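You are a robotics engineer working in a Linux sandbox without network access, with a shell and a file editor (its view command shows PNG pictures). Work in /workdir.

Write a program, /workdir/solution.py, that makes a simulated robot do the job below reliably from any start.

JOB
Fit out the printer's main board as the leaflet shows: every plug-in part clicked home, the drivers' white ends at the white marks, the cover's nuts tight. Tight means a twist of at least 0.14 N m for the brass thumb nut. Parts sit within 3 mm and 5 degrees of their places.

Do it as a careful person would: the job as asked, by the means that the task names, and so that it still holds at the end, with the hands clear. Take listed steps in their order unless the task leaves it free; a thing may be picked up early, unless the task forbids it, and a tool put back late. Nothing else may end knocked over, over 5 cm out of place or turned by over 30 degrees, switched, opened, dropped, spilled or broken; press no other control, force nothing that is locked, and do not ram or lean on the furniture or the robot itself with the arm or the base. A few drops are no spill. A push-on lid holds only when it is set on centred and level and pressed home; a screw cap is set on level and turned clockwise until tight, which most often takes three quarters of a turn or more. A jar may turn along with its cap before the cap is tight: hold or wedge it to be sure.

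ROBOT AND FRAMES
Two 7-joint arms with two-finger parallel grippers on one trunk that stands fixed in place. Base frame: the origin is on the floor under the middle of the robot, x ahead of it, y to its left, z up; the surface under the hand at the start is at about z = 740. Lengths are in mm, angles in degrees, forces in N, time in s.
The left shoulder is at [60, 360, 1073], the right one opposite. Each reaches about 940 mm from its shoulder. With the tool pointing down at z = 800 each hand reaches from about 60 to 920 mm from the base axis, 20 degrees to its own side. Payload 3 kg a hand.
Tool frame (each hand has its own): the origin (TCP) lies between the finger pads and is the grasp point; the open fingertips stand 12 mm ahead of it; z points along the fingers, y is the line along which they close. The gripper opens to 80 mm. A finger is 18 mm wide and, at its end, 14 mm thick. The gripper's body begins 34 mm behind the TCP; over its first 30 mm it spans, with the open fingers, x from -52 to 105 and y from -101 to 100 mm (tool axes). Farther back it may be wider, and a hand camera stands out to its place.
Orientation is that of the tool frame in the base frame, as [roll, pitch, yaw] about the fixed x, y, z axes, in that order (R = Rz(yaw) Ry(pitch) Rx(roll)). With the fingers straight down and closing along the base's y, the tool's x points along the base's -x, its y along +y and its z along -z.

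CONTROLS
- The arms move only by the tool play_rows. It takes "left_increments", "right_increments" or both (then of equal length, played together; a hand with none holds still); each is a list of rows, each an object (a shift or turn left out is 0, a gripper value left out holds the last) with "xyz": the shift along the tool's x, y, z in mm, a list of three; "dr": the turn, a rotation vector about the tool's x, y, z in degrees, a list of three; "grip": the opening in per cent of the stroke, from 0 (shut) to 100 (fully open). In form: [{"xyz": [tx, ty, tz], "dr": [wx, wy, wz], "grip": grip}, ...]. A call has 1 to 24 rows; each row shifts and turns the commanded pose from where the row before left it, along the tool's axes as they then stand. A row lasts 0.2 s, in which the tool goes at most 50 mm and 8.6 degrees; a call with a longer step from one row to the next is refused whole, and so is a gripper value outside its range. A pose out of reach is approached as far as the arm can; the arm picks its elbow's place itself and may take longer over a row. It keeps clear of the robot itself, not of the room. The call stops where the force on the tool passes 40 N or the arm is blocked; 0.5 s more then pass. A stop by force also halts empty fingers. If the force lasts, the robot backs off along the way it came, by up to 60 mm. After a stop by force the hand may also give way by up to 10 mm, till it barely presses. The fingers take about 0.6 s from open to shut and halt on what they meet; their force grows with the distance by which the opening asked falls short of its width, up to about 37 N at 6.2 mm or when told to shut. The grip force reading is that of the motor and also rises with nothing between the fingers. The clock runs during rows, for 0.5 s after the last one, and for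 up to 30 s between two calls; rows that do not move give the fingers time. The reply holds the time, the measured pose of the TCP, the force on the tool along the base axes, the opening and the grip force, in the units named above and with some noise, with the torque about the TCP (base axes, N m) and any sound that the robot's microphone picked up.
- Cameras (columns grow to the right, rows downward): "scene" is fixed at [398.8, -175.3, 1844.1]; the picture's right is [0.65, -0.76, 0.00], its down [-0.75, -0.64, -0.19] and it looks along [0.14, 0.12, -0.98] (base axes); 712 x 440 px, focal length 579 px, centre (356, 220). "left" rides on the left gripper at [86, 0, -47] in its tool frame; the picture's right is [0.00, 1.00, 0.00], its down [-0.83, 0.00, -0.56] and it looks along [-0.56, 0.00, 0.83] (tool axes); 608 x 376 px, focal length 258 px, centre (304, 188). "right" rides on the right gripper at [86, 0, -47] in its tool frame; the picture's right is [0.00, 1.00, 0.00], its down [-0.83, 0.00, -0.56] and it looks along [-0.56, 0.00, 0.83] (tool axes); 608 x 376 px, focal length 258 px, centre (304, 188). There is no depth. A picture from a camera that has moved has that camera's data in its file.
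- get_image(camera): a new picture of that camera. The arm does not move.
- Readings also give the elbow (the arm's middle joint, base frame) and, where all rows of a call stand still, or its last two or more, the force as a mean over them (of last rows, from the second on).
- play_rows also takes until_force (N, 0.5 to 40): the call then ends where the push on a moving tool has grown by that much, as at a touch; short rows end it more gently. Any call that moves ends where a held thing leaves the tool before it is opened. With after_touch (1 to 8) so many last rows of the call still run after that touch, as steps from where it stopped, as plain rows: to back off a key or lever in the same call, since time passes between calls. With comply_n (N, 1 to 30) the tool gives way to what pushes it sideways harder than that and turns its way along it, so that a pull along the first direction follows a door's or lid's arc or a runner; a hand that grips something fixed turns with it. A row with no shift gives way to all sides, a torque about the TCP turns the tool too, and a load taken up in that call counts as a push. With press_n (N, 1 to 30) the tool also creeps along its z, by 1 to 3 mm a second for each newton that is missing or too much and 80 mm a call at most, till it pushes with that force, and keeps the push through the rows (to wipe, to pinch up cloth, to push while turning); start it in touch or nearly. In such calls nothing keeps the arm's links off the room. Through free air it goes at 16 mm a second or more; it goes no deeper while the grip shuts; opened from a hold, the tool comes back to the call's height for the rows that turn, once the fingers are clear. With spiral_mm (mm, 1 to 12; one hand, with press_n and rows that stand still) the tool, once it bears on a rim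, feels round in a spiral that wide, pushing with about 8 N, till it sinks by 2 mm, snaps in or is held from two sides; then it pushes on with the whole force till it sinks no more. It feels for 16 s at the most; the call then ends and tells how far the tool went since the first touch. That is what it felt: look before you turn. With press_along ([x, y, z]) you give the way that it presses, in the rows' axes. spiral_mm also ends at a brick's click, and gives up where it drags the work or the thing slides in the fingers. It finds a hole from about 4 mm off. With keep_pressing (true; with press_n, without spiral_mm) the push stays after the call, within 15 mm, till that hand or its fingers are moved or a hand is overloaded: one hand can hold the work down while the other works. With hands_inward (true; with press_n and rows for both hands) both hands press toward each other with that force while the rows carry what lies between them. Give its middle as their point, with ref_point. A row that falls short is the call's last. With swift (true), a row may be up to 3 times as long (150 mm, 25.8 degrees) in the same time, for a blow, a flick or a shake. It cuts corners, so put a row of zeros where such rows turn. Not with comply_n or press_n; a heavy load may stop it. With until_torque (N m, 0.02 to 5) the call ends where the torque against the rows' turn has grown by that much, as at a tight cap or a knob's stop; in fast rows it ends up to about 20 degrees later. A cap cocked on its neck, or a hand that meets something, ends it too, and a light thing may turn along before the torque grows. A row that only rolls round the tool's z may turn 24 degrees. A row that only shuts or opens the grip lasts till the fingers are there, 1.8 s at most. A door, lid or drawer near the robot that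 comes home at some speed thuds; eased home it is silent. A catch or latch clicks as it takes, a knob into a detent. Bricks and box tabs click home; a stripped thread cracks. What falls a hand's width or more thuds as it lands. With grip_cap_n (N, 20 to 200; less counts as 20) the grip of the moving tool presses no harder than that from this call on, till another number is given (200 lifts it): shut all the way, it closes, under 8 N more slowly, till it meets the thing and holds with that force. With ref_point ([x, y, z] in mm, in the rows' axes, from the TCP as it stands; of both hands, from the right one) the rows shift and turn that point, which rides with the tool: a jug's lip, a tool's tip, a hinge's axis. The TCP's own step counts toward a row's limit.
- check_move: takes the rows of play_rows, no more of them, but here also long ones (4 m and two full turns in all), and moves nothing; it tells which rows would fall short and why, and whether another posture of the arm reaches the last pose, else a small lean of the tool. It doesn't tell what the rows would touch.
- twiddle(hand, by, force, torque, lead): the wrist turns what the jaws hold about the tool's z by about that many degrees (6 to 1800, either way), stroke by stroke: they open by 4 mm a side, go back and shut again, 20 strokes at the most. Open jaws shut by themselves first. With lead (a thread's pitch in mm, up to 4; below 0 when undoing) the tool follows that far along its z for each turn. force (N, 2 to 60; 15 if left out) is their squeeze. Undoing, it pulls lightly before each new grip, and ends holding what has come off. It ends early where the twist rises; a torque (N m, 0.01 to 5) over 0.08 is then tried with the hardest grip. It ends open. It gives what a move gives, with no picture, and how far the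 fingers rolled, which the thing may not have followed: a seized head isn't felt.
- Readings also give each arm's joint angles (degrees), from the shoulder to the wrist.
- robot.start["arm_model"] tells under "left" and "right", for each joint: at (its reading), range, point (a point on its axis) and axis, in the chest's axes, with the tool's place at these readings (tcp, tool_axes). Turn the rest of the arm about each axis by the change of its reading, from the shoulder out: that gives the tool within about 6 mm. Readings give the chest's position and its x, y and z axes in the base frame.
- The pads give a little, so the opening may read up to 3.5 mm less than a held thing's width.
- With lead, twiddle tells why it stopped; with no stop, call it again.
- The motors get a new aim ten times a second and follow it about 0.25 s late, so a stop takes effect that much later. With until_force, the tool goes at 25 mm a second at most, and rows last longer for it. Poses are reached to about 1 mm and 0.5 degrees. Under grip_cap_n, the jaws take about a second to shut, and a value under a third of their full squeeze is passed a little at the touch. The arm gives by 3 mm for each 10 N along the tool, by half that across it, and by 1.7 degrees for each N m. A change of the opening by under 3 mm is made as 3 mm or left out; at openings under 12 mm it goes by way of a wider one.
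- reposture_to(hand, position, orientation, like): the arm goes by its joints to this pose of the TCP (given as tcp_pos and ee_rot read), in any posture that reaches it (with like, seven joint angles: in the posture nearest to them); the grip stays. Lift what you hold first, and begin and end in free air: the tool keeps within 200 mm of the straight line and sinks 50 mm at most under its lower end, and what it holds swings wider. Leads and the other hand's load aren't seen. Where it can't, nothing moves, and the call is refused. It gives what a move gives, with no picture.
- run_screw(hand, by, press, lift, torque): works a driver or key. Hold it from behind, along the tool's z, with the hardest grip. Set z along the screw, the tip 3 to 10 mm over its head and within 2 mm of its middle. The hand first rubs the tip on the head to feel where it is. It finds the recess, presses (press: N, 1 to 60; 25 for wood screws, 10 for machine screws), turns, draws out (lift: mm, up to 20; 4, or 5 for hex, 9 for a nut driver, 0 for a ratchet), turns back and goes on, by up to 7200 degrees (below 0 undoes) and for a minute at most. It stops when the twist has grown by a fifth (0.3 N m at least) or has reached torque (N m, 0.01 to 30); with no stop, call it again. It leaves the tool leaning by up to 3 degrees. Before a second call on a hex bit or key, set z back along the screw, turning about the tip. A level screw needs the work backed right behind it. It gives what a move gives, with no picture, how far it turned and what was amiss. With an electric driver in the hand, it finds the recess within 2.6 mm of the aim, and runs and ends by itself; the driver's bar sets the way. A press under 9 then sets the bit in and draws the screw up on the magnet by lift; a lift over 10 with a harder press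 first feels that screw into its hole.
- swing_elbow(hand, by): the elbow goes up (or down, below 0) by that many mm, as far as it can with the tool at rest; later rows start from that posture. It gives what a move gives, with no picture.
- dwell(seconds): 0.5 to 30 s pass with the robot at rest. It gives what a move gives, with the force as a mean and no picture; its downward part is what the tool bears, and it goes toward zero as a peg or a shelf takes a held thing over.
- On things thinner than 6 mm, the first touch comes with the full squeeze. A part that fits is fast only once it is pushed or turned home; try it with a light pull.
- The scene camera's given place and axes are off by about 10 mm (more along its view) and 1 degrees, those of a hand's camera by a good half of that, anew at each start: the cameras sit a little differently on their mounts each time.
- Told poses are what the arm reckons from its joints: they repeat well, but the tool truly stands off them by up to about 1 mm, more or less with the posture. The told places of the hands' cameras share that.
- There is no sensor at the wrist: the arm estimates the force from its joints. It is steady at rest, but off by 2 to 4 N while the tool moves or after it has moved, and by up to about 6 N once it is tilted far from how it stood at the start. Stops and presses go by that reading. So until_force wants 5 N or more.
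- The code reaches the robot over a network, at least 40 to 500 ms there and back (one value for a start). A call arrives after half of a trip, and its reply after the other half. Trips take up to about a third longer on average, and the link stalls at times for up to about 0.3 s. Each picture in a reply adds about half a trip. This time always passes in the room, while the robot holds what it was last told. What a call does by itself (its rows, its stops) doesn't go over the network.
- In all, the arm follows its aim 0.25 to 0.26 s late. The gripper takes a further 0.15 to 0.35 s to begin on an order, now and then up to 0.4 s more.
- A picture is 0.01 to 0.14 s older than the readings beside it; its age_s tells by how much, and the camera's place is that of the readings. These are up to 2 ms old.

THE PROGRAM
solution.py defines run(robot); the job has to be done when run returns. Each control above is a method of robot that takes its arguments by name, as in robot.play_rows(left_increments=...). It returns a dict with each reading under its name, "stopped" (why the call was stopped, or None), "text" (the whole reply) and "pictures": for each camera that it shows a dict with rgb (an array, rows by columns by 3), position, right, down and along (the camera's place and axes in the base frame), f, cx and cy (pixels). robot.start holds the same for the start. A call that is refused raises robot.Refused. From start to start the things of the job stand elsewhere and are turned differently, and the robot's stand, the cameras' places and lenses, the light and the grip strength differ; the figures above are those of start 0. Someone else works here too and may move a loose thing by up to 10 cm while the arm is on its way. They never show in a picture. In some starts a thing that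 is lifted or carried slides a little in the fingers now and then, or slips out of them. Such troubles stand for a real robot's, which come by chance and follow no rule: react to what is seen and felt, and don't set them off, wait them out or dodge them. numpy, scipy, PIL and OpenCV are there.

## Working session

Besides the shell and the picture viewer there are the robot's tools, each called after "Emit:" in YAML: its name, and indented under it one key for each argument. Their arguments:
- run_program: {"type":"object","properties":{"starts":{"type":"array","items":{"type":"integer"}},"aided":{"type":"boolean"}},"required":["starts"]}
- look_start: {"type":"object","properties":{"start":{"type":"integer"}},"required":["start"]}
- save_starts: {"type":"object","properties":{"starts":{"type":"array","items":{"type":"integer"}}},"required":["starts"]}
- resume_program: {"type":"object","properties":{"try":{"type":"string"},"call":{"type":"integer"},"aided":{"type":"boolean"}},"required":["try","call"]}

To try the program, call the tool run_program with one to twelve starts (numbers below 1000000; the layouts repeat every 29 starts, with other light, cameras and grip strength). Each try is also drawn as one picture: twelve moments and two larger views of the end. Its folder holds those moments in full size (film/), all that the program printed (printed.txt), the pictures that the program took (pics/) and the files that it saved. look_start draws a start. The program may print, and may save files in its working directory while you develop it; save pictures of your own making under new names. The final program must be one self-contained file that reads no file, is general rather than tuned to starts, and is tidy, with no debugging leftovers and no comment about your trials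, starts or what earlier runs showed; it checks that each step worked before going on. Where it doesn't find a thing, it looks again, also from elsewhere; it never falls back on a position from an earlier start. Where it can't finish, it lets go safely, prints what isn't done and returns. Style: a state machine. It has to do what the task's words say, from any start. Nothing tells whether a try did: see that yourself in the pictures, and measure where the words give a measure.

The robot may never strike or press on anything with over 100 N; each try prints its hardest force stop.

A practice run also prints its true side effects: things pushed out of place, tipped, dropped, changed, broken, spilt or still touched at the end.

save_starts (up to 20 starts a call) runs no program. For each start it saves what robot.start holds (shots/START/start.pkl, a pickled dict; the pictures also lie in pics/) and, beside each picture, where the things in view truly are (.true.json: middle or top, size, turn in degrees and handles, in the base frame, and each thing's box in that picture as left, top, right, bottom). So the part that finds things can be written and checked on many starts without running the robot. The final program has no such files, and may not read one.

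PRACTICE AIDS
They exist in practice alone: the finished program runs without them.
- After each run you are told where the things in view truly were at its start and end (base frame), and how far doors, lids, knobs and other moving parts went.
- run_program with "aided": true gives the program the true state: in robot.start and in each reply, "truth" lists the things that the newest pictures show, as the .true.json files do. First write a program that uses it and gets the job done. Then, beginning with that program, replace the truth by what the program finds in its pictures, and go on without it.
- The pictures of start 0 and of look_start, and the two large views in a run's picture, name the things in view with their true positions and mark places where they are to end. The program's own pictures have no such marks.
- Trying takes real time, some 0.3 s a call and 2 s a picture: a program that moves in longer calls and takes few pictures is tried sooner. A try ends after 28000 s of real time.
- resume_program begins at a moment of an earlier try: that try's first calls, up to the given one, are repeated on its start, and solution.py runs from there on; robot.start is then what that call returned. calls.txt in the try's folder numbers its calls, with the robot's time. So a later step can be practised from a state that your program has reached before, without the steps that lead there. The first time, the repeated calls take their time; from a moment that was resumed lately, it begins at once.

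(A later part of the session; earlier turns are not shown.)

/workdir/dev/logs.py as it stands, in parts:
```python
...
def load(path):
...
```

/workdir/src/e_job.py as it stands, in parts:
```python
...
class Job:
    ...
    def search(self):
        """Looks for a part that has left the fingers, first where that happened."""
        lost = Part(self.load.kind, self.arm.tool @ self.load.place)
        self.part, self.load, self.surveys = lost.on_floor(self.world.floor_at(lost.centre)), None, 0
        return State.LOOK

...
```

```bash
cd /workdir && cat src/d_plan.py src/b4_world.py
```

```text
# ---------------------------------------------------------------------------------------------
# Planning: where the hand has room, and how a part gets to its seat
# ---------------------------------------------------------------------------------------------

FINGERTIP, PAD_END = 12.3, 10.4
DRAG_LENGTH, POOR_GRASP = 28.0, 14.0
LEAST_ROOM = 1.0
CLEAR_HEIGHT, WRIST_HEIGHT = 95.0, 150.0
RELEASE = 7.0
SIDE_GAPS = (6.0, 4.0, 2.5, 1.6)
# What is tried to find room: the hand's turns aside for a look, its pitches and its shifts along the pads for a grasp.
SWINGS = (0, -60, 60, -30, 30, -90, 90)
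PITCHES = (0, 14, -14, 27, -27, 40, -40)
SLIDES = (0, 2, -2, 4, -4, 6, -6, 8, -8, 11, -11, 15, -15)
# Boxes round a finger (y from its pad) and round the rest of the hand (y from its middle), low and high corner.
FINGER_BOXES = np.array([[(-9.2, 0, -5), (9.2, 14.3, FINGERTIP)], [(-10, 0, -14), (10, 21, -5)],
                         [(-11, 4, -34), (11, 27, -14)]])
BODY_BOXES = np.array([[(-23, 0, -103), (23, 105, -32)], [(-55, 0, -83), (0, 20, -40)], [(0, 0, -95), (111, 20, -42)],
                       [(-55, 0, -160), (55, 105, -100)], [(-70, 0, -270), (70, 70, -150)]], float)

# A grasp: the tool's pose, the opening on the way there, the width of the part and its pose in the tool's frame.
Grasp = namedtuple("Grasp", "arm tool opening width held")
# A stroke: the tool's pose with the shut fingers on top of a part, and the shift that draws the part along.
Stroke = namedtuple("Stroke", "arm tool pull")
# A plan: a grasp that takes a part to its seat, to the other hand or to a free spot; or a stroke that drags it.
Plan = namedtuple("Plan", "part grasp way cost")
Way = enum.Enum("Way", "TO_SEAT TO_OTHER_HAND ASIDE DRAGGED")


def hand_boxes(opening, width):
    """The boxes of a hand whose fingers close from an opening to a width."""
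    return np.concatenate([FINGER_BOXES + [(0, width / 2, 0), (0, opening / 2, 0)], BODY_BOXES])


def room(tool, boxes, points, rises=(0, 7, 16, 30, 50)):
    """The least distance from points to the hand, at a pose and straight above it."""
    least = 20.0
    for rise in rises:
        local = apply(inverse(shift(z=rise) @ tool), points)
        local[:, 1] = abs(local[:, 1])
        for low, high in boxes:
            near = local[((local > low - least) & (local < high + least)).all(1)]
            if len(near):
                least = min(least, np.linalg.norm(np.maximum(np.maximum(low - near, near - high), 0), axis=1).min())
        if least < LEAST_ROOM:
            break
    return least


def lowest(tool, boxes):
    """The height of the lowest corner of boxes that ride with the tool."""
    return tool[2, 3] + (boxes * tool[2, :3]).min(1).sum(1).min()


def pinched_area(kind, held, width):
    """The area of a pad that meets a part, or zero if the pads would pass over much of its width."""
    points = apply(held, kind.shape.points)
    points = points[(abs(points[:, 0]) < 9.0) & (points[:, 2] < PAD_END)]
    if len(points) < 3 or np.ptp(points[:, 1]) < 0.6 * width:
        return 0.0
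    return cv2.contourArea(cv2.convexHull(points[:, ::2].astype(np.float32)))


def taker_hold(kind, held):
    """The pose, in a part's frame, of the hand that takes it by its top from one that holds it by its foot."""
    turns = [shift(z=kind.split + FINGERTIP + 1.0) @ turn(x=180) @ turn(z=angle) for angle in range(0, 360, 90)]
    spin = turn(z=heading(held[1, :2]) - 90.0) if not kind.period else np.eye(4)
    return min((spin @ option for option in turns), key=lambda option: option[:3, 1] @ held[1, :3])


def ready_to_fit(kind, held):
    """Whether a part that is held in a given way can go to its seat like that."""
    square = kind is COVER or not kind.period or abs(held[1, 1]) > 0.9
    grip = apply(held, (0, 0, kind.hold))
    return square and held[2, 2] < -0.99 and (abs(grip[::2]) < ((2.5, 3.0) if kind is NUT else (4.5, 6.5))).all()


class Planner:
    def __init__(self, world, arms):
        self.world, self.arms = world, arms
        self.misses = []        # the tool poses of grasps that failed

    def other(self, arm):
        return next(other for other in self.arms if other is not arm)

    def has_missed(self, tool):
        return any((abs(tool - miss) < (0.15, 0.15, 0.15, 2.5)).all() for miss in self.misses)

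    def leeway(self, arm, tool):
        """How far a low pose and the way up from it lie within reach, with the wrist above all on the table."""
        return min(arm.slack(tool), arm.slack(shift(z=70) @ tool),
                   3 * (arm.posture(tool)[0][2] - self.world.table - WRIST_HEIGHT))

    def route(self, arm, goal, load):
        """Poses that lead to a goal over all that is on the table, clear of the leaflet and within reach."""
        boxes = hand_boxes(STROKE, 0)
        if load:
            corners = apply(load.place, load.kind.shape.corners)
            boxes = np.concatenate([boxes, [(corners.min(0), corners.max(0))]])
        start, end = (shift(z=max(0.0, self.world.table + CLEAR_HEIGHT - lowest(tool, boxes))) @ tool
                      for tool in (arm.aim, goal))
        leaflet = apply(self.world.leaflet, LEAFLET.points)

        def margin(tool):
            return min(arm.slack(tool) + 15.0, room(tool, boxes, leaflet, (0,)), 15.0)

        def drawn_in(tool, radius):
            inward = (arm.shoulder - tool[:3, 3]) * (1, 1, 0)
            return shift(*unit(inward) * max(0.0, np.linalg.norm(inward) - radius)) @ tool

        routes, enough = [], min(margin(start), margin(end)) - 0.5
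        for radius in (1000, 760, 700, 640, 580, 520, 460):
            way = [start, drawn_in(start, radius), drawn_in(end, radius), end]
            tools = itertools.chain(*(arm.stations(one, other, 30.0) for one, other in zip(way, way[1:])))
            routes.append((min(map(margin, tools)), way + [goal]))
            if routes[-1][0] >= enough:
                break
        return max(routes, key=lambda route: route[0])[1]

    def viewpoints(self, arm, part, attempt=0):
        """Two poses side by side from which a hand's camera sees a part well, from a new side at each attempt; or None."""
        world, best = self.world, (np.inf, None)
        foot = np.r_[part.centre[:2], world.table]
        points, boxes = world.obstacles(foot, []), hand_boxes(STROKE, 0)
        corners = apply(inverse(world.board) @ part.place, part.kind.rough.corners[::2]) + UP
        height = 150 if part.kind is COVER else 108 + world.floor_at(foot) - world.table
        for swing, pitch, beyond in itertools.product(SWINGS, (0, -20), (30, -5, -45, -90)):
            yaw = heading(foot - arm.shoulder) + swing
            tools = [hand_pose(apply(hand_pose(foot, yaw), (-beyond, side, -height)), yaw, pitch) for side in (-55, 55)]
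            cost = abs(swing - SWINGS[attempt % len(SWINGS)]) / 90 - pitch / 20 + abs(beyond - (-45 if part.kind is COVER else 30)) / 100
            if cost < best[0] and min(arm.slack(tool) for tool in tools) > 0:
                eyes = [(inverse(world.board) @ tool @ arm.mount)[:3, 3] for tool in tools]
                cost += 3 * sum(1 - world.assembly.open_to(corners, eye).mean() for eye in eyes)
                if cost < best[0] and min(room(tool, boxes, points, (0,)) for tool in tools) > 8:
                    best = (cost, tools)
        return best[1] and sorted(best[1], key=lambda tool: apart(tool[:3, 3], arm.aim[:3, 3]))

    def fitting(self, arm, kind, held, seats):
        """A seat for a part that is held in a given way and the part's pose on the board, or None."""
        turns = [turn(z=angle) for angle in range(0, 360, kind.period or 15)]
        options = []
        for seat, spin in itertools.product(seats, turns):
            tool = arm.board @ seat.place @ spin @ inverse(held)
            slack = self.leeway(arm, tool)
            over_board = -unit(seat.place[:2, 3]) @ (inverse(arm.board) @ tool)[:2, 0] * (not kind.period)
            if slack > 0:
                options.append((-min(slack, 90) / 60 - over_board - arm.outward * seat.place[1, 3] / 200, seat, spin, tool))
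        width, points = kind.size[:2] @ abs(held[1, :2]) if kind.period else kind.size[1], self.world.obstacles(arm.board[:3, 3], [])
        for _, seat, spin, tool in sorted(options, key=lambda option: option[0]):
            if room(tool, hand_boxes(width + RELEASE, width), points, (0, 15)) > LEAST_ROOM:
                return seat, seat.place @ spin
        return None

    def pressing(self, seat, working):
        """An arm, best the working one, and its tool pose with the shut fingers on top of a fitted part."""
        touch = seat.place @ shift(z=seat.kind.size[2] + FINGERTIP)
        options = [(arm, squared(arm.board @ touch @ turn(z=angle) @ turn(y=180))) for arm in self.arms for angle in (0, 180)]
        return max(options, key=lambda option: min(self.leeway(*option), 40.0 if option[0] is working else 20.0))

    def grasp(self, arm, part, stance, tool, width, points):
        """The grasp at a tool pose, opened as far as there is room, with that room; or None."""
        if self.leeway(arm, tool) < 0 or lowest(tool, BODY_BOXES) < self.world.table:
            return None
        if self.has_missed(tool) or room(tool, BODY_BOXES, apply(stance, part.kind.rough.points), (0,)) < LEAST_ROOM:
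            return None
        for side in SIDE_GAPS:
            space = room(tool, hand_boxes(width + 2 * side, width), points)
            if space > max(LEAST_ROOM, 0.6 * side):
                return Grasp(arm, tool, width + 2 * side, width, inverse(tool) @ stance), min(space, side)
        return None

    @staticmethod
    def top_grasps(part):
        """The stances, tool poses and widths that hold a standing part: as for fitting or, inverted, by its foot."""
        kind = part.kind
        hold = shift(z=kind.hold) @ turn(y=180) if part.upright else shift(z=kind.split - 1.0 - FINGERTIP)
        angles = (0, 90) if kind is COVER else (0, 180) if kind is DRIVER else (0,)
        for stance, angle in itertools.product(part.stances(), angles):
            yield stance, squared(stance @ turn(z=angle) @ hold), kind.size[0 if angle % 180 else 1]

    @staticmethod
    def side_grasps(part):
        """The stances, tool poses and widths that hold a lying part by its foot, with the camera on that side."""
        for stance in part.stances():
            point = apply(stance, (0, 0, part.kind.split - 10.0))
            height = max(part.bottom + 0.6, part.centre[2] - 6.0) + FINGERTIP
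            tool = hand_pose((*point[:2], height), heading(stance[:3, 2]))
            yield stance, tool, part.kind.size @ abs(tool[:3, 1] @ stance[:3, :3])

    def onward(self, part, seats, arms):
        """The best plan that takes a part on without first moving it to a free spot, or None."""
        level, lean = part.levelled()
        if lean > 3.0 or part.kind is not seats[0].kind:
            return None
        points, plans = self.world.obstacles(part.centre, [part]), []
        options = list(self.side_grasps(level) if abs(level.place[2, 2]) < 0.5 else self.top_grasps(level))
        for arm in arms:
            fitter, way = (arm, Way.TO_SEAT) if part.upright else (self.other(arm), Way.TO_OTHER_HAND)
            known = {}
            for stance, tool, width in sorted(options, key=lambda option: -min(arm.slack(option[1]), 90)):
                grasp, space = self.grasp(arm, part, stance, tool, width, points) or (None, 0)
                if not grasp:
                    continue
                held = grasp.held if part.upright else inverse(taker_hold(part.kind, grasp.held))
                key = tuple(np.round(held[1, :3]))
                if key not in known:
                    known[key] = self.fitting(fitter, part.kind, held, seats)
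                if known[key] or not part.upright:
                    cost = 6 - space + apart(arm.shoulder, part.centre) / 300 + 3 * (not known[key])
                    plans.append(Plan(part, grasp, way, cost))
                    if space >= 6:
                        break
        return min(plans, key=lambda plan: plan.cost, default=None)

    def closings(self, part):
        """The yaws along which the fingers may close on a part, with their costs."""
        costs = {}
        for askew, stance, axis, sign in itertools.product((0, 22, -22), part.stances(), range(3), (1, -1)):
            if abs(stance[2, axis]) < 0.6:
                yaw = (heading(sign * stance[:3, axis]) - 90 + askew) % 360
                costs.setdefault(yaw // 15, (yaw, abs(askew) / 3 + 4 * abs(stance[2, axis])))
        along_rows = [(heading(self.world.board[:3, 0]) + angle, 8.0) for angle in range(0, 360, 90)]
        return list(costs.values()) + along_rows * bool(self.world.over_board(part.centre))

    def any_grasps(self, part, points, arms):
        """Every way of picking a part up with its cost, the plainest first."""
        kind, middle = part.kind, apply(part.place, (0, 0, part.kind.size[2] / 2))
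        low = part.bottom + (max(kind.hold - 15.0, 2.0) if part.upright else 0.6)
        heights = {max(low, part.centre[2] - 7.0): 0.0, max(low, part.centre[2] - 4.0) + 1.5: 2.0}
        if kind.period:
            heights[max(low, part.centre[2]) + 2.5] = 5.0
        near = points[np.linalg.norm(points - middle, axis=1) < 55]
        options = [(cost + abs(pitch) / 15 + abs(slide) / 4 + heights[height], yaw, pitch, slide, height)
                   for (yaw, cost), pitch, slide, height in itertools.product(self.closings(part), PITCHES, SLIDES, heights)]
        for cost, yaw, pitch, slide, height in sorted(options):
            length, width, _ = np.ptp(apply(turn(z=-yaw) @ part.place, kind.solid), axis=0)
            if abs(slide) > length / 2 + 2:
                continue
            tool = hand_pose(apply(hand_pose(middle, yaw), (slide, 0, 0)), yaw, pitch) @ shift(z=-5.0)
            tool = shift(z=height - lowest(tool, FINGER_BOXES[:1])) @ tool
            if room(tool, hand_boxes(width + 2 * SIDE_GAPS[-1], width)[:2], near, (0,)) < LEAST_ROOM:
                continue
            area = pinched_area(kind, inverse(tool) @ part.place, width)
            for arm in arms if area > 8.0 else ():
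                grasp, space = self.grasp(arm, part, part.place, tool, width, points) or (None, 0)
                if grasp:
                    yield grasp, cost + 6 - space + 30 / area + apart(arm.shoulder, middle) / 300

    def strokes(self, part, arms):
        """The strokes that draw a part away from what it lies against, the one that frees it most first."""
        points = self.world.obstacles(part.centre, [part])
        solid = apply(part.place, part.kind.rough.points)
        walls = KDTree(points[points[:, 2] > part.bottom + 1.0])
        pulls = []
        for angle in range(0, 360, 15):
            pull = DRAG_LENGTH * turn(z=angle)[:3, 0]
            gaps = [min(walls.query(solid + share * pull)[0].min(), 20.0) for share in np.linspace(0, 1, 9)]
            if min(gaps[1:]) > 1.8 and gaps[-1] > gaps[0] + 3.0:
                pulls.append((gaps[-1] + gaps[2], angle, pull))
        offsets = sorted(itertools.product((0, -4, 4, -7, 7), (0, -5, 5, -9, 9, -12, 12)), key=np.linalg.norm)
        for _, angle, pull in sorted(pulls, key=lambda option: -option[0]):
            for offset, yaw in itertools.product(offsets, range(0, 360, 45)):
                tool = hand_pose((*part.centre[:2], part.top + FINGERTIP), angle + yaw) @ shift(*offset)
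                way = [shift(*share * pull) @ tool for share in (0.0, 0.3, 0.6, 1.0)]
                if not self.has_missed(tool) and all(room(stop, hand_boxes(0, 0), points) > LEAST_ROOM for stop in way):
                    yield from (Stroke(arm, tool, pull) for arm in arms if min(self.leeway(arm, stop) for stop in way[::3]) > 0)

    def aside(self, part, arms):
        """The best plan that moves a part into the open, or None. It is dragged where grasps are poor or have failed."""
        grasps = itertools.islice(self.any_grasps(part, self.world.obstacles(part.centre, [part]), arms), 12)
        plan = min((Plan(part, grasp, Way.ASIDE, cost) for grasp, cost in grasps), key=lambda plan: plan.cost, default=None)
        misses = sum(apart(miss[:3, 3], part.centre) < 25 for miss in self.misses)
        if part.top < part.bottom + 18.0 and (not plan or plan.cost > POOR_GRASP or misses % 3 == 2):
            stroke = next(self.strokes(part, arms), None)
            if stroke:
                return Plan(part, stroke, Way.DRAGGED, POOR_GRASP + apart(stroke.arm.shoulder, part.centre) / 300)
        return plan

    def can_be_picked(self, part, points):
        return next(self.any_grasps(part, points, self.arms), None) is not None

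    def in_the_way(self, parts):
        """The loose parts that keep the hand from one of the given ones."""
        return [other for part in parts for other in self.world.parts
                if other is not part and apart(other.centre, part.centre) < 130
                and self.can_be_picked(part, self.world.obstacles(part.centre, [part, other]))]

    def shut_in_by(self, seat):
        """The loose parts that the hand could not get at once a seat is filled."""
        fitted = apply(self.world.board @ seat.place, seat.kind.rough.points)
        return [part for part in self.world.parts if part.kind is not seat.kind and apart(part.centre, fitted.mean(0)) < 220
                and not self.can_be_picked(part, np.r_[self.world.obstacles(part.centre, [part]), fitted])]

    def choose(self, seats, seen, arm, insist):
        """The next move towards filling some seats, or None.

        Among equals, a part that an arm has just seen comes first; if insisted on, it does so with any grasp.
        """
        def onward(part, arms):
            return self.onward(part, seats, arms)

        def choices():
            yield self.world.strays(), onward
            yield self.world.strays(), self.aside
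            yield self.shut_in_by(seats[0]) if seats[0].kind is COVER else [], self.aside
            yield self.world.loose(seats[0].kind), onward
            yield self.world.loose(seats[0].kind), self.aside
            yield self.in_the_way(self.world.loose(seats[0].kind)), self.aside

        for parts, planning in choices():
            plan = seen in parts and (planning(seen, [arm]) or insist and self.aside(seen, [arm]))
            plan = plan or min(filter(None, (planning(part, self.arms) for part in parts)),
                               key=lambda plan: plan.cost, default=None)
            if plan:
                return plan
        return None

    def spot(self, arm, load, seats):
        """The tool pose that sets a held part down in the open, best such that it can go on from there; or None."""
        world, fallback = self.world, None
        pitch = min(range(-40, 46), key=lambda pitch: abs(pitch) / 50
                    + Part(load.kind, hand_pose((0, 0, 0), 0, pitch) @ load.place).levelled()[1])
        boxes = hand_boxes(arm.gap + 12, arm.gap)
        need = 150 if load.kind is COVER else 50
        sites = itertools.product(world.board[0, 3] - np.arange(130, 330, 35), world.board[1, 3] + np.arange(-350, 400, 50))
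        for site in sorted(sites, key=lambda site: apart(site, (480, 0)))[:70]:
            points = world.obstacles(np.array(site), [])
            if site[0] < 330 or np.linalg.norm(points[:, :2] - site, axis=1).min(initial=np.inf) < need:
                continue
            for yaw in sorted(range(0, 360, 20), key=lambda yaw: abs(wrap(yaw - yaw_of(arm.aim)))):
                tool = hand_pose((*site, 0), yaw, pitch)
                low = min(Part(load.kind, tool @ load.place).bottom, lowest(tool, boxes) - 0.3)
                tool = shift(z=world.table + 0.3 - low) @ tool
                if self.leeway(arm, tool) < 10 or room(tool, boxes, points) < 5:
                    continue
                fallback = tool if fallback is None else fallback
                part = Part(load.kind, tool @ load.place).on_floor(world.table)
                if not seats or load.kind is not seats[0].kind or self.onward(part, seats, self.arms):
                    return tool
        return fallback


# ---------------------------------------------------------------------------------------------
# What is known of the table
# ---------------------------------------------------------------------------------------------

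class World:
    """The board with what is fitted to it, the tray, the leaflet and the loose parts."""

    def __init__(self, board, views):
        self.board = board
        self.leaflet, self.tray = find_leaflet(views, board), find_tray(views, board)
        if self.leaflet is None:
            self.leaflet = board @ shift(170, 0, -BOARD_HEIGHT) @ LEAFLET_LEAN
        self.assembly, self.parts = BOARD, []
        self.steps = STEPS      # the empty seats, step by step

    @property
    def table(self):
        return self.board[2, 3] - BOARD_HEIGHT

    def add_fitted(self, seat, place):
        self.assembly = Shape(self.assembly.prisms + moved(seat.kind.shape.prisms, place), 3.0)
        self.steps = [[other for other in step if other is not seat] for step in self.steps]

    def plugged_in_near(self, point):
        """The filled sockets next to a point."""
        return [seat for step, empty in zip(STEPS, self.steps) for seat in step
                if seat.kind in PLUG_INS and not any(seat is other for other in empty)
                and np.linalg.norm(apply(self.board @ seat.place, seat.kind.middle) - point) < 42]

    def kinds_of(self, colour):
        """The kinds of small part of a colour that are still to be fitted."""
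        kinds = [step[0].kind for step in self.steps if step]
        return [kind for kind in kinds if kind is not COVER and (kind.colour == colour or colour == VIOLET and kind is DRIVER)]

    def loose(self, kind):
        return [part for part in self.parts if part.kind is kind]

    def strays(self):
        return [part for part in self.parts if self.over_board(part.centre)]

    def over_board(self, points):
        return (abs(apply(inverse(self.board), points)[..., :2]) < (70, 95)).all(-1)

    def seat_under(self, part, seats):
        """The seat that a part has sunk into, and the part's pose on the board once it is home; or None."""
        for seat in seats:
            offset = inverse(self.board @ seat.place) @ part.place
            angle, period = heading(offset[:3, 0]), part.kind.period
            spin = period * round(angle / period) if period else angle
            if (seat.kind is part.kind and np.hypot(*offset[:2, 3]) < 3.0 and offset[2, 3] < seat.entry + 1.0
                    and offset[2, 2] > 0.99 and abs(angle - spin) < 8.0):
                return seat, seat.place @ turn(z=spin)
        return None

    def furniture(self):
        """The shapes and poses of all that is not a loose part."""
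        things = [(self.assembly, self.board), (LEAFLET, self.leaflet), (TRAY, self.tray)]
        return [(shape, place) for shape, place in things if place is not None]

    def obstacles(self, centre, without):
        """Points on all things round a place, but for some parts."""
        things = self.furniture() + [(part.kind.rough, part.place) for part in self.parts if part not in without]
        points = np.concatenate([apply(place, shape.points) for shape, place in things])
        distances = np.linalg.norm(points[:, :2] - centre[:2], axis=1)
        return points[distances < 50 + 5 * np.minimum(points[:, 2] - self.table, 25) + 0.5 * (points[:, 2] - self.table)]

    def floor_at(self, points, inset=0.0):
        """The height at which a part would rest at some points."""
        floor = self.table + 0.0 * points[..., 2]
        for shape, place in self.furniture():
            for prism in shape.prisms if shape is not LEAFLET else ():
                if np.ptp(prism.outline, axis=0).min() > 90:
                    over = (abs(apply(inverse(place), points)[..., :2]) < prism.outline.max(0) - inset).all(-1)
                    floor = np.maximum(floor, over * (place[2, 3] + prism.high))
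        return floor

    def clearance(self, part):
        """How far a part is above what it could rest on."""
        points = apply(part.place, part.kind.rough.points)
        return (points[:, 2] - self.floor_at(points, 2.5)).min()

    def ceiling_at(self, points):
        """The height up to which a part may lie at some points."""
        near_board = (abs(apply(inverse(self.board), points)[..., :2]) < (80, 105)).all(-1)
        return np.where(near_board, self.board[2, 3] + max(prism.high for prism in self.assembly.prisms if prism.colour != ANY) + 20,
                        self.table + 30)

    def before_leaflet(self, point):
        """How far a point of the table lies in front of the leaflet's foot."""
        return (self.leaflet[:2, 3] - point[..., :2]) @ unit(self.leaflet[:2, 0])

    def in_work_area(self, points):
        along, across = apply(inverse(self.leaflet), points)[..., 1], points[..., 1] - self.board[1, 3]
        beside = (abs(along) > 215) & (along > -370)
        return (beside | (self.before_leaflet(points) > 2)) & (across > -480) & (across < 590)

    def unexplained(self, views, parts):
        """Copies of views without the evidence that the board and some loose parts account for."""
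        views = [view.copy() for view in views]
        for view in views:
            view.tell_greens_apart(self.board)
            view.explain(self.assembly.prisms[len(PLATES):], self.board)
            for part in parts:
                view.cover_up(part)
        return views

    def take_in(self, views, middle):
        """Replaces what is known of the small parts round a point by what close views show there."""
        def in_sight(part):
            return (abs(part.centre - middle)[:2] < 122).all() and all(view.clear[view.cells(part.centre)] for view in views)

        sure = [part for part in self.parts if part.kind is COVER
                or part.fit and in_sight(part) and share_of(part.kind.shape, part.place, views) > 0.8 * max(part.share, 0.7)]
        found = list(filter(in_sight, find_small_parts(self.unexplained(views, sure), middle[:2] - 130, (260, 260), self, True)))
        self.parts = found + [part for part in self.parts if part in sure or not (
            in_sight(part) or any(apart(part.centre, other.centre) < 10 for other in found))]

    def find_again(self, expected, views):
        """The part that close views show where one was expected, exactly placed; or None."""
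        if expected.kind is COVER:
            cover = find_cover(self.unexplained(views, []), expected.centre[:2] - 130, (260, 260), self)
            self.parts = [part for part in self.parts if part.kind is not COVER] + [cover] * bool(cover)
            return cover if cover and apart(cover.centre, expected.centre) < 30 else None
        rough = min((part for part in self.parts if part.kind.colour == expected.kind.colour),
                    key=lambda part: apart(part.centre, expected.centre), default=None)
        rough = rough if rough and apart(rough.centre, expected.centre) < 30 else None
        self.parts = [part for part in self.parts if part is not rough]
        views = self.unexplained(views, [part for part in self.parts if part.fit or part.share > 0.7])
        exact = rough and examine(rough, views, self)
        if exact and (exact.share < 0.3 or exact.fit < 0.2):
            exact = None
        sunk = None if expected.fit else self.find_sunk(expected, views)
        if sunk and (not exact or exact.share < 0.6 and apart(exact.centre, sunk.centre) < 15):
            exact = sunk
        self.parts += [exact] if exact else []
        return exact

    def find_sunk(self, expected, views):
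        """A part that may stand in an empty socket near where it was expected, though of the same colour; or None."""
        for seat in itertools.chain(*self.steps):
            if seat.kind is expected.kind and apart((self.board @ seat.place)[:3, 3], expected.centre) < 14:
                part = find_fitted(seat.kind, self.board @ seat.place, views)
                return part if part.share > -0.15 and part.fit > 0.25 else None
        return None

    def survey(self, views):
        """Finds all loose parts anew."""
        corner = np.array([280.0, self.board[1, 3] - 490])
        size = (720, 1100)
        cover = find_cover(self.unexplained(views, []), corner, size, self) if any(self.steps[:-1]) else None
        self.parts = [cover] if cover else []
        self.parts += find_small_parts(self.unexplained(views, self.parts), corner, size, self, False)
```

```bash
cd /workdir && ls; ls tries 2>/dev/null | tail -20; cat dev/calls.py | head -40; cat tmp/q3.py
```

```text
cases
dev
pics
runs
shots
solution.py
src
src_023
start0
tmp
import sys; sys.path.insert(0,'/workdir/dev')
import pickle,numpy as np
from scipy.spatial.transform import Rotation as R
np.set_printoptions(suppress=True,linewidth=200,precision=1)
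f=open(f'/workdir/runs/{sys.argv[1]}/log.pkl','rb'); a,b=int(sys.argv[2]),int(sys.argv[3])
while True:
    try: e=pickle.load(f)
    except Exception: break
    if e['call']=='note' and a<=e['n']<=b: print('--',e['state'])
    if e['call'] in('start','note') or not a<=e['n']<=b: continue
    k=e['args']; r=e['reply']
    if e['call']=='get_image': print(e['n'],'pic',k['camera']); continue
    s=k.get('hand') or ('left' if 'left_increments' in k else 'right'); rows=k.get(s+'_increments',[])
    tot=np.sum([x.get('xyz',[0,0,0]) for x in rows],0) if rows else ''
    text=[l for l in r['text'].split('\n') if not l.startswith(('left_','right_','chest','t:')) and 'joints allow' not in l and 'stops so far' not in l]
    print(e['n'],s[0],len(rows),tot,[round(x['grip']*.8) for x in rows if 'grip' in x] or '',{x:y for x,y in k.items() if 'incr' not in x and x not in('hand','press_along')} or '','t',r['t'],r[s+'_tcp_pos'],r[s+'_ee_rot'],'F',r[s+'_wrist_force'],'g',r[s+'_finger_gap'],r[s+'_joint angles'] if len(sys.argv)>4 else '',' | '.join(text)[:200])
import sys,glob,pickle,numpy as np,collections
np.set_printoptions(suppress=True,linewidth=200,precision=1)
out=[]
for d in sorted(sum([glob.glob(f'/workdir/runs/{r}_start*') for r in sys.argv[1:]],[])):
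    f=open(d+'/log.pkl','rb'); state=None
    while True:
        try: e=pickle.load(f)
        except Exception: break
        if e['call']=='note':
            state=e['state']; cur=e; continue
        r=e['reply']
        if e['call']=='play_rows' and state=='insert' and cur['load'][0]=='nut' and 'spiral_mm' in e['args']:
            s=cur['arm']; seat=(cur['board']@cur['place'])[:3,3]; hz=cur['load'][1][2,3]
            h=lambda r: np.array(r[s+'_tcp_pos'])-seat-[0,0,hz]
            out.append((h(prev)[2],h(r)[2],np.hypot(*h(prev)[:2]),np.hypot(*(h(r)-h(prev))[:2]),'two sides' in r['text'],r['t']-prev['t']))
        if e['call']!='get_image': prev=r
out=np.array(sorted(out)); print(out[:8],out[-14:],sep='\n'); print(np.percentile(out,[5,25,50,75,95],axis=0))
```

```bash
cd /workdir && export OMP_NUM_THREADS=1 OPENBLAS_NUM_THREADS=1; cat > tmp/q4.py <<'EOF'
import sys,glob,pickle,numpy as np,collections
np.set_printoptions(suppress=True,linewidth=200,precision=1)
for d in sorted(sum([glob.glob(f'/workdir/runs/{r}_start*') for r in sys.argv[1:]],[])):
    try: f=open(d+'/log.pkl','rb')
    except: continue
    state=None; line=[]
    print(d.split('/')[-1])
    while True:
        try: e=pickle.load(f)
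        except Exception: break
        if e['call']=='note':
            if line: print('   ',' '.join(line)); line=[]
            state=e['state']; cur=e; continue
        r=e['reply']
        if e['call']=='twiddle':
            t=[l for l in r['text'].split('\n') if 'roll' in l or 'twist' in l]
            import re
            txt=' '.join(t)
            m=re.search(r'(-?\d+) degrees',txt)
            k=e['args']
            line.append(f"[{k['hand'][0]} {k['torque']} {m and m.group(1)} {'R' if 'rose to the torque' in r['text'] else '-'}]")
EOF
python tmp/q4.py 031 2>&1 | head -80
```

```text
031_start20
    [l 0.1 None -] [l 0.1 None -] [l 0.1 None R] [l 0.2 None R]
    [l 0.1 None -] [l 0.1 None -] [l 0.1 None R] [l 0.2 None R]
    [l 0.1 None -] [l 0.1 None -] [l 0.1 None R] [l 0.2 None R]
    [l 0.1 None -] [l 0.1 None -] [l 0.1 None R] [l 0.2 None R]
031_start21
    [r 0.1 None -] [r 0.1 None -] [r 0.1 None R] [r 0.2 None R]
    [l 0.1 None -] [l 0.1 None -] [l 0.1 None R] [l 0.2 None R]
    [l 0.1 None -] [l 0.1 None -] [l 0.1 None R] [l 0.2 None R]
    [l 0.1 None -] [l 0.1 None -] [l 0.1 None R] [l 0.2 None R]
031_start22
    [l 0.1 None -] [l 0.1 None -] [l 0.1 None R] [l 0.2 None R]
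    [l 0.1 None -] [l 0.1 None -] [l 0.1 None R] [l 0.2 None R]
    [r 0.1 None -] [r 0.1 None -] [r 0.1 None R] [r 0.2 None R]
    [l 0.1 None -] [l 0.1 None -] [l 0.1 None R] [l 0.2 None R]
031_start23
031_start24
    [l 0.1 None -] [l 0.1 None -] [l 0.1 None R] [l 0.2 None R]
    [l 0.1 None -] [l 0.1 None -] [l 0.1 None R] [l 0.2 None R]
    [l 0.1 None -] [l 0.1 None -] [l 0.1 None R] [l 0.2 None R]
    [r 0.1 None -] [r 0.1 None -] [r 0.1 None R] [r 0.2 None R]
031_start25
    [l 0.1 None -] [l 0.1 None -] [l 0.1 None R] [l 0.2 None R]
    [l 0.1 None -] [l 0.1 None -] [l 0.1 None R] [l 0.2 None R]
    [l 0.1 None -] [l 0.1 None -] [l 0.1 None R] [l 0.2 None R]
    [r 0.1 None -] [r 0.1 None -] [r 0.1 None R] [r 0.2 None R]
031_start26
    [l 0.1 None -] [l 0.1 None -] [l 0.1 None R] [l 0.2 None -] [l 0.2 None R]
    [l 0.1 None -] [l 0.1 None -] [l 0.1 None R] [l 0.2 None R]
    [l 0.1 None -] [l 0.1 None -] [l 0.1 None R] [l 0.2 None -] [l 0.2 None R]
    [l 0.1 None -] [l 0.1 None -] [l 0.1 None R] [l 0.2 None -] [l 0.2 None -] [l 0.18 None -] [l 0.16 None R]
031_start27
    [r 0.1 None -] [r 0.1 None -] [r 0.1 None R] [r 0.2 None R]
    [l 0.1 None -] [l 0.1 None -] [l 0.1 None R] [l 0.2 None R]
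    [l 0.1 None -] [l 0.1 None -] [l 0.1 None R] [l 0.2 None R]
    [r 0.1 None -] [r 0.1 None -] [r 0.1 None R] [r 0.2 None R]
031_start28
    [l 0.1 None -] [l 0.1 None -] [l 0.1 None R] [l 0.2 None R]
    [l 0.1 None -] [l 0.1 None -] [l 0.1 None R] [l 0.2 None R]
    [r 0.1 None -] [r 0.1 None -] [r 0.1 None R] [r 0.2 None R]
    [r 0.1 None -] [r 0.1 None -] [r 0.1 None R] [r 0.2 None R]
031_start29
    [l 0.1 None -] [l 0.1 None -] [l 0.1 None R] [l 0.2 None -] [l 0.2 None R]
    [l 0.1 None -] [l 0.1 None -] [l 0.1 None R] [l 0.2 None -] [l 0.2 None R]
    [l 0.1 None -] [l 0.1 None -] [l 0.1 None R] [l 0.2 None R]
    [r 0.1 None -] [r 0.1 None -] [r 0.1 None R] [r 0.2 None -] [r 0.2 None R]
031_start30
    [l 0.1 None -] [l 0.1 None -] [l 0.1 None R] [l 0.2 None R]
    [l 0.1 None -] [l 0.1 None -] [l 0.1 None R] [l 0.2 None R]
    [l 0.1 None -] [l 0.1 None -] [l 0.1 None R] [l 0.2 None R]
    [r 0.1 None -] [r 0.1 None -] [r 0.1 None R] [r 0.2 None R]
031_start31
    [l 0.1 None -] [l 0.1 None -] [l 0.1 None R] [l 0.2 None R]
    [l 0.1 None -] [l 0.1 None -] [l 0.1 None R] [l 0.2 None R]
    [l 0.1 None -] [l 0.1 None -] [l 0.1 None R] [l 0.2 None R]
    [r 0.1 None -] [r 0.1 None -] [r 0.1 None R] [r 0.2 None R]
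```

```bash
cd /workdir && export OMP_NUM_THREADS=1 OPENBLAS_NUM_THREADS=1; grep -n -i screw runs/031_start29/trace.txt | head; grep -n -i screw runs/031_start26/trace.txt | head
```

```text
191: 526 t 973 c 0.0 l  38 insert>SCREW off [ 0.3 -0.5  4.7]
197: 527 t1195 c 0.1 l  34 screw>CHECK tight True
207: 560 t1239 c 0.0 l  -5 insert>SCREW off [0.3 0.5 3.9]
213: 561 t1462 c 0.2 l  24 screw>CHECK tight True
223: 592 t1498 c 0.0 l  21 insert>SCREW off [ 0.8 -0.2  4.9]
228: 593 t1688 c 0.2 l  11 screw>CHECK tight True
243: 637 t1768 c 0.0 r  -1 insert>SCREW off [ 0.3 -0.2  5.1]
249: 638 t1984 c 0.2 r   8 screw>CHECK tight True
168: 450 t 868 c 0.0 l  -1 insert>SCREW off [-0.4 -0.3  5.2]
174: 451 t1108 c 0.1 l  14 screw>CHECK tight True
184: 485 t1149 c 0.0 l  35 insert>SCREW off [ 0.1 -0.   5.2]
189: 486 t1362 c 0.1 l  40 screw>CHECK tight True
199: 512 t1399 c 0.0 l  37 insert>SCREW off [0.1 0.  5. ]
205: 513 t1616 c 0.2 l  16 screw>CHECK tight True
215: 544 t1652 c 0.0 l  10 insert>SCREW off [ 0.4 -0.8  3.9]
223: 545 t1977 c 0.4 l  22 screw>CHECK tight True
```

```bash
cd /workdir && export OMP_NUM_THREADS=1 OPENBLAS_NUM_THREADS=1; cat > tmp/q5.py <<'EOF'
import sys,glob,pickle,numpy as np,collections,re
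np.set_printoptions(suppress=True,linewidth=200,precision=1)
for d in sys.argv[1:]:
    f=open(f'/workdir/runs/{d}/log.pkl','rb')
    print(d)
    while True:
        try: e=pickle.load(f)
        except Exception: break
        if e['call']=='note': 
            if e['state']=='screw': print('--'); 
            continue
        r=e['reply']
        if e['call']=='twiddle':
            k=e['args']; s=k['hand']
            text=[l for l in r['text'].split('\n') if not l.startswith(('left_','right_','chest','t:')) and 'joints allow' not in l and 'stops so far' not in l]
            print(e['n'],s[0],k['by'],k['force'],k['torque'],'t',r['t'],r[s+'_tcp_pos'],r[s+'_ee_rot'],r[s+'_finger_gap'],r[s+'_joint angles'][-1],' | '.join(text)[:260])
EOF
python tmp/q5.py 031_start26 031_start29; ls runs/031_start26; cat runs/031_start26/printed.txt | tail
```

```text
031_start26
--
452 l 800 15.0 0.1 t 909.7 [680.6, 56.7, 818.3] [-180.0, -0.8, -34.9] 29.6 -166.7 fingers rolled: 800.0 | strokes: 5
454 l 800 15.0 0.1 t 969.2 [680.6, 56.9, 815.3] [-179.8, -0.5, 64.4] 29.6 -77.1 fingers rolled: 800.0 | strokes: 6
457 l 800 15.0 0.1 t 1018.7 [680.7, 57.5, 815.7] [-179.5, -0.3, 84.4] 29.6 -59.7 fingers rolled: 571.0 | strokes: 6 | stopped: the twist at the wrist rose to the torque asked for
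459 l 300 60.0 0.2 t 1055.3 [681.2, 56.5, 817.1] [-180.0, -0.2, -34.2] 29.2 -167.3 fingers rolled: 300.0 | strokes: 5
461 l 300 60.0 0.2 t 1103.4 [680.5, 56.4, 817.3] [-180.0, 0.0, 107.7] 30.0 -38.9 fingers rolled: 215.0 | strokes: 6 | stopped: the twist at the wrist rose to the torque asked for
--
487 l 800 15.0 0.1 t 1207.3 [580.5, 56.9, 819.0] [179.4, 0.0, 84.0] 29.2 -52.5 fingers rolled: 800.0 | strokes: 6
489 l 800 15.0 0.1 t 1259.1 [580.7, 56.1, 815.4] [-179.6, -0.6, 3.9] 29.6 -122.6 fingers rolled: 800.0 | strokes: 6
492 l 800 15.0 0.1 t 1308.8 [580.2, 56.2, 815.5] [-179.5, 0.9, 21.0] 29.2 -108.7 fingers rolled: 561.0 | strokes: 5 | stopped: the twist at the wrist rose to the torque asked for
494 l 300 60.0 0.2 t 1359.9 [580.6, 56.3, 817.2] [180.0, -0.1, 75.4] 28.9 -51.1 fingers rolled: 282.0 | strokes: 7 | stopped: the twist at the wrist rose to the torque asked for
--
514 l 800 15.0 0.1 t 1449.1 [581.3, -93.6, 818.2] [179.9, -0.6, -20.4] 29.2 -137.7 fingers rolled: 800.0 | strokes: 6
517 l 800 15.0 0.1 t 1510.2 [581.1, -93.4, 814.3] [-179.7, 0.2, 78.8] 29.2 -49.5 fingers rolled: 800.0 | strokes: 6
519 l 800 15.0 0.1 t 1558.0 [580.9, -93.7, 815.3] [-179.9, 0.3, 107.9] 29.6 -23.4 fingers rolled: 550.0 | strokes: 6 | stopped: the twist at the wrist rose to the torque asked for
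523 l 300 60.0 0.2 t 1585.4 [579.9, -93.5, 816.7] [-179.8, 0.0, -11.5] 29.2 -131.0 fingers rolled: 300.0 | strokes: 3
526 l 300 60.0 0.2 t 1613.0 [581.1, -93.7, 817.4] [180.0, 0.1, 101.2] 30.0 -29.4 fingers rolled: 64.0 | strokes: 3 | stopped: the twist at the wrist rose to the torque asked for
--
546 l 800 15.0 0.1 t 1702.1 [680.9, -93.3, 816.7] [-179.3, -0.1, 39.6] 29.2 -95.6 fingers rolled: 800.0 | strokes: 6
548 l 800 15.0 0.1 t 1754.1 [680.8, -93.3, 814.2] [-179.8, -0.1, -41.0] 29.2 -171.5 fingers rolled: 800.0 | strokes: 6
552 l 800 15.0 0.1 t 1811.7 [681.0, -93.6, 815.0] [-179.8, -0.3, 87.0] 29.6 -51.5 fingers rolled: 564.0 | strokes: 6 | stopped: the twist at the wrist rose to the torque asked for
554 l 300 60.0 0.2 t 1864.7 [681.6, -93.3, 816.3] [180.0, 0.2, 147.0] 29.2 4.6 fingers rolled: 300.0 | strokes: 6
556 l 300 60.0 0.2 t 1911.2 [680.7, -93.4, 817.3] [180.0, 0.0, -171.5] 29.2 43.4 fingers rolled: 300.0 | strokes: 5
558 l 300 60.0 0.18 t 1955.8 [680.6, -93.7, 816.4] [-180.0, -0.3, 55.4] 29.2 -80.4 fingers rolled: 300.0 | strokes: 5
562 l 300 60.0 0.16 t 1973.3 [680.5, -93.6, 815.9] [-180.0, 0.3, 33.4] 30.0 -101.3 fingers rolled: 22.0 | strokes: 2 | stopped: the twist at the wrist rose to the torque asked for
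031_start29
--
528 l 800 15.0 0.1 t 1031.2 [579.9, -44.7, 819.2] [178.3, 0.5, 85.4] 29.4 -44.1 fingers rolled: 800.0 | strokes: 6
530 l 800 15.0 0.1 t 1082.7 [579.8, -45.1, 815.9] [180.0, -0.9, 5.5] 29.4 -115.9 fingers rolled: 800.0 | strokes: 6
534 l 800 15.0 0.1 t 1131.5 [580.4, -44.8, 814.9] [-179.5, 0.0, 23.4] 29.5 -100.6 fingers rolled: 572.0 | strokes: 5 | stopped: the twist at the wrist rose to the torque asked for
538 l 300 60.0 0.2 t 1171.3 [579.6, -45.0, 816.6] [-179.7, -0.2, 83.2] 30.0 -47.0 fingers rolled: 300.0 | strokes: 4
541 l 300 60.0 0.2 t 1192.7 [580.4, -44.8, 817.5] [180.0, 0.0, 18.1] 29.1 -105.3 fingers rolled: 125.0 | strokes: 3 | stopped: the twist at the wrist rose to the torque asked for
--
562 l 800 15.0 0.1 t 1279.9 [680.0, -44.7, 818.5] [-179.4, 0.6, -34.2] 29.3 -164.3 fingers rolled: 800.0 | strokes: 5
566 l 800 15.0 0.1 t 1341.3 [680.1, -45.0, 816.3] [-179.3, -0.5, 65.3] 29.3 -72.4 fingers rolled: 800.0 | strokes: 6
568 l 800 15.0 0.1 t 1391.7 [679.7, -45.0, 815.5] [-180.0, 0.0, 55.4] 29.5 -81.5 fingers rolled: 580.0 | strokes: 6 | stopped: the twist at the wrist rose to the torque asked for
570 l 300 60.0 0.2 t 1428.2 [680.2, -45.0, 817.3] [180.0, 0.1, -17.9] 29.3 -149.4 fingers rolled: 300.0 | strokes: 5
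572 l 300 60.0 0.2 t 1459.3 [679.9, -45.2, 816.4] [180.0, -0.2, 33.8] 29.4 -101.3 fingers rolled: 188.0 | strokes: 3 | stopped: the twist at the wrist rose to the torque asked for
--
594 l 800 15.0 0.1 t 1547.9 [579.9, -194.7, 819.1] [179.3, -0.8, -21.0] 29.3 -140.2 fingers rolled: 800.0 | strokes: 6
596 l 800 15.0 0.1 t 1607.1 [580.2, -195.2, 814.7] [-179.6, 0.4, 78.2] 29.3 -48.6 fingers rolled: 800.0 | strokes: 6
598 l 800 15.0 0.1 t 1657.5 [579.9, -195.3, 814.9] [-179.7, -0.3, 69.0] 29.5 -56.6 fingers rolled: 600.0 | strokes: 6 | stopped: the twist at the wrist rose to the torque asked for
600 l 300 60.0 0.2 t 1685.4 [580.1, -195.2, 816.8] [-179.8, -0.1, 103.2] 29.4 -25.2 fingers rolled: 143.0 | strokes: 4 | stopped: the twist at the wrist rose to the torque asked for
--
639 r 800 15.0 0.1 t 1826.5 [679.1, -195.0, 820.1] [-179.1, 0.7, -125.3] 29.3 -31.2 fingers rolled: 800.0 | strokes: 6
641 r 800 15.0 0.1 t 1877.9 [679.8, -194.9, 813.7] [179.5, -0.5, 154.0] 29.4 38.2 fingers rolled: 800.0 | strokes: 6
643 r 800 15.0 0.1 t 1925.5 [679.2, -194.5, 814.9] [-180.0, -0.3, -174.0] 29.7 10.7 fingers rolled: 555.0 | strokes: 6 | stopped: the twist at the wrist rose to the torque asked for
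645 r 300 60.0 0.2 t 1958.8 [679.7, -194.5, 815.9] [-179.8, 0.2, 62.2] 30.2 119.0 fingers rolled: 300.0 | strokes: 4
647 r 300 60.0 0.2 t 1981.9 [679.5, -194.5, 816.5] [-180.0, -0.2, -132.3] 29.1 -28.1 fingers rolled: 2.0 | strokes: 2 | stopped: the twist at the wrist rose to the torque asked for
calls.txt
film
film.png
log.pkl
pics
printed.txt
solution.py
trace.txt
real 2130 cpu 75 calls 569
```

```bash
cd /workdir && export OMP_NUM_THREADS=1 OPENBLAS_NUM_THREADS=1; cat dev/logwrap.py | head -70; cat > tmp/q6.py <<'EOF'
import sys,glob,pickle,numpy as np,collections,re
f=open(f'/workdir/runs/031_start26/log.pkl','rb')
while True:
    try: e=pickle.load(f)
    except Exception: break
    if e['call']=='note': continue
    r=e['reply']
    if e['n']>=544 and 'truth' in r:
        print(e['n'],e['call'],[t for t in r['truth'] if 'nut' in str(t.get('name'))])
    if e['n']==554: print(r['text'])
EOF
python tmp/q6.py | cut -c1-1500
```

```text
# ======== development wrapper: logs calls and pictures ========
import pickle as _pickle, time as _time, os as _os
class _Spy:
    def __init__(s, robot):
        s._r = robot; s.start = robot.start; s.Refused = robot.Refused; s.n = 0; s.last = robot.start; s.tag = ''; s.hook = lambda *a: None
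        s.f = open('log.pkl', 'wb')
        st = {k: v for k, v in robot.start.items() if k != 'pictures'}
        st['pictures'] = {c: {k: (np.array(v) if k == 'rgb' else v) for k, v in dict(p).items()} for c, p in robot.start['pictures'].items()}
        _pickle.dump({'call': 'start', 'reply': st}, s.f)
    def note(s, **k):
        _pickle.dump({'call': 'note', **k}, s.f); s.f.flush()
    def __getattr__(s, name):
        def call(**k):
            r = getattr(s._r, name)(**k); s.n += 1
            d = {a: b for a, b in r.items() if a != 'pictures'}
            if name == 'get_image':
                d['pictures'] = {c: {a: (cv2.imencode('.png', np.array(b))[1] if a == 'rgb' else b) for a, b in dict(p).items()} for c, p in r['pictures'].items()}
            _pickle.dump({'call': name, 'n': s.n, 'args': k, 'reply': d, 'tag': s.tag}, s.f); s.f.flush()
            s.hook(name, k, r)
            return r
        return callTraceback (most recent call last):
  File "/workdir/tmp/q6.py", line 8, in <module>
    if e['n']>=544 and 'truth' in r:
       ~^^^^^
KeyError: 'n'
```

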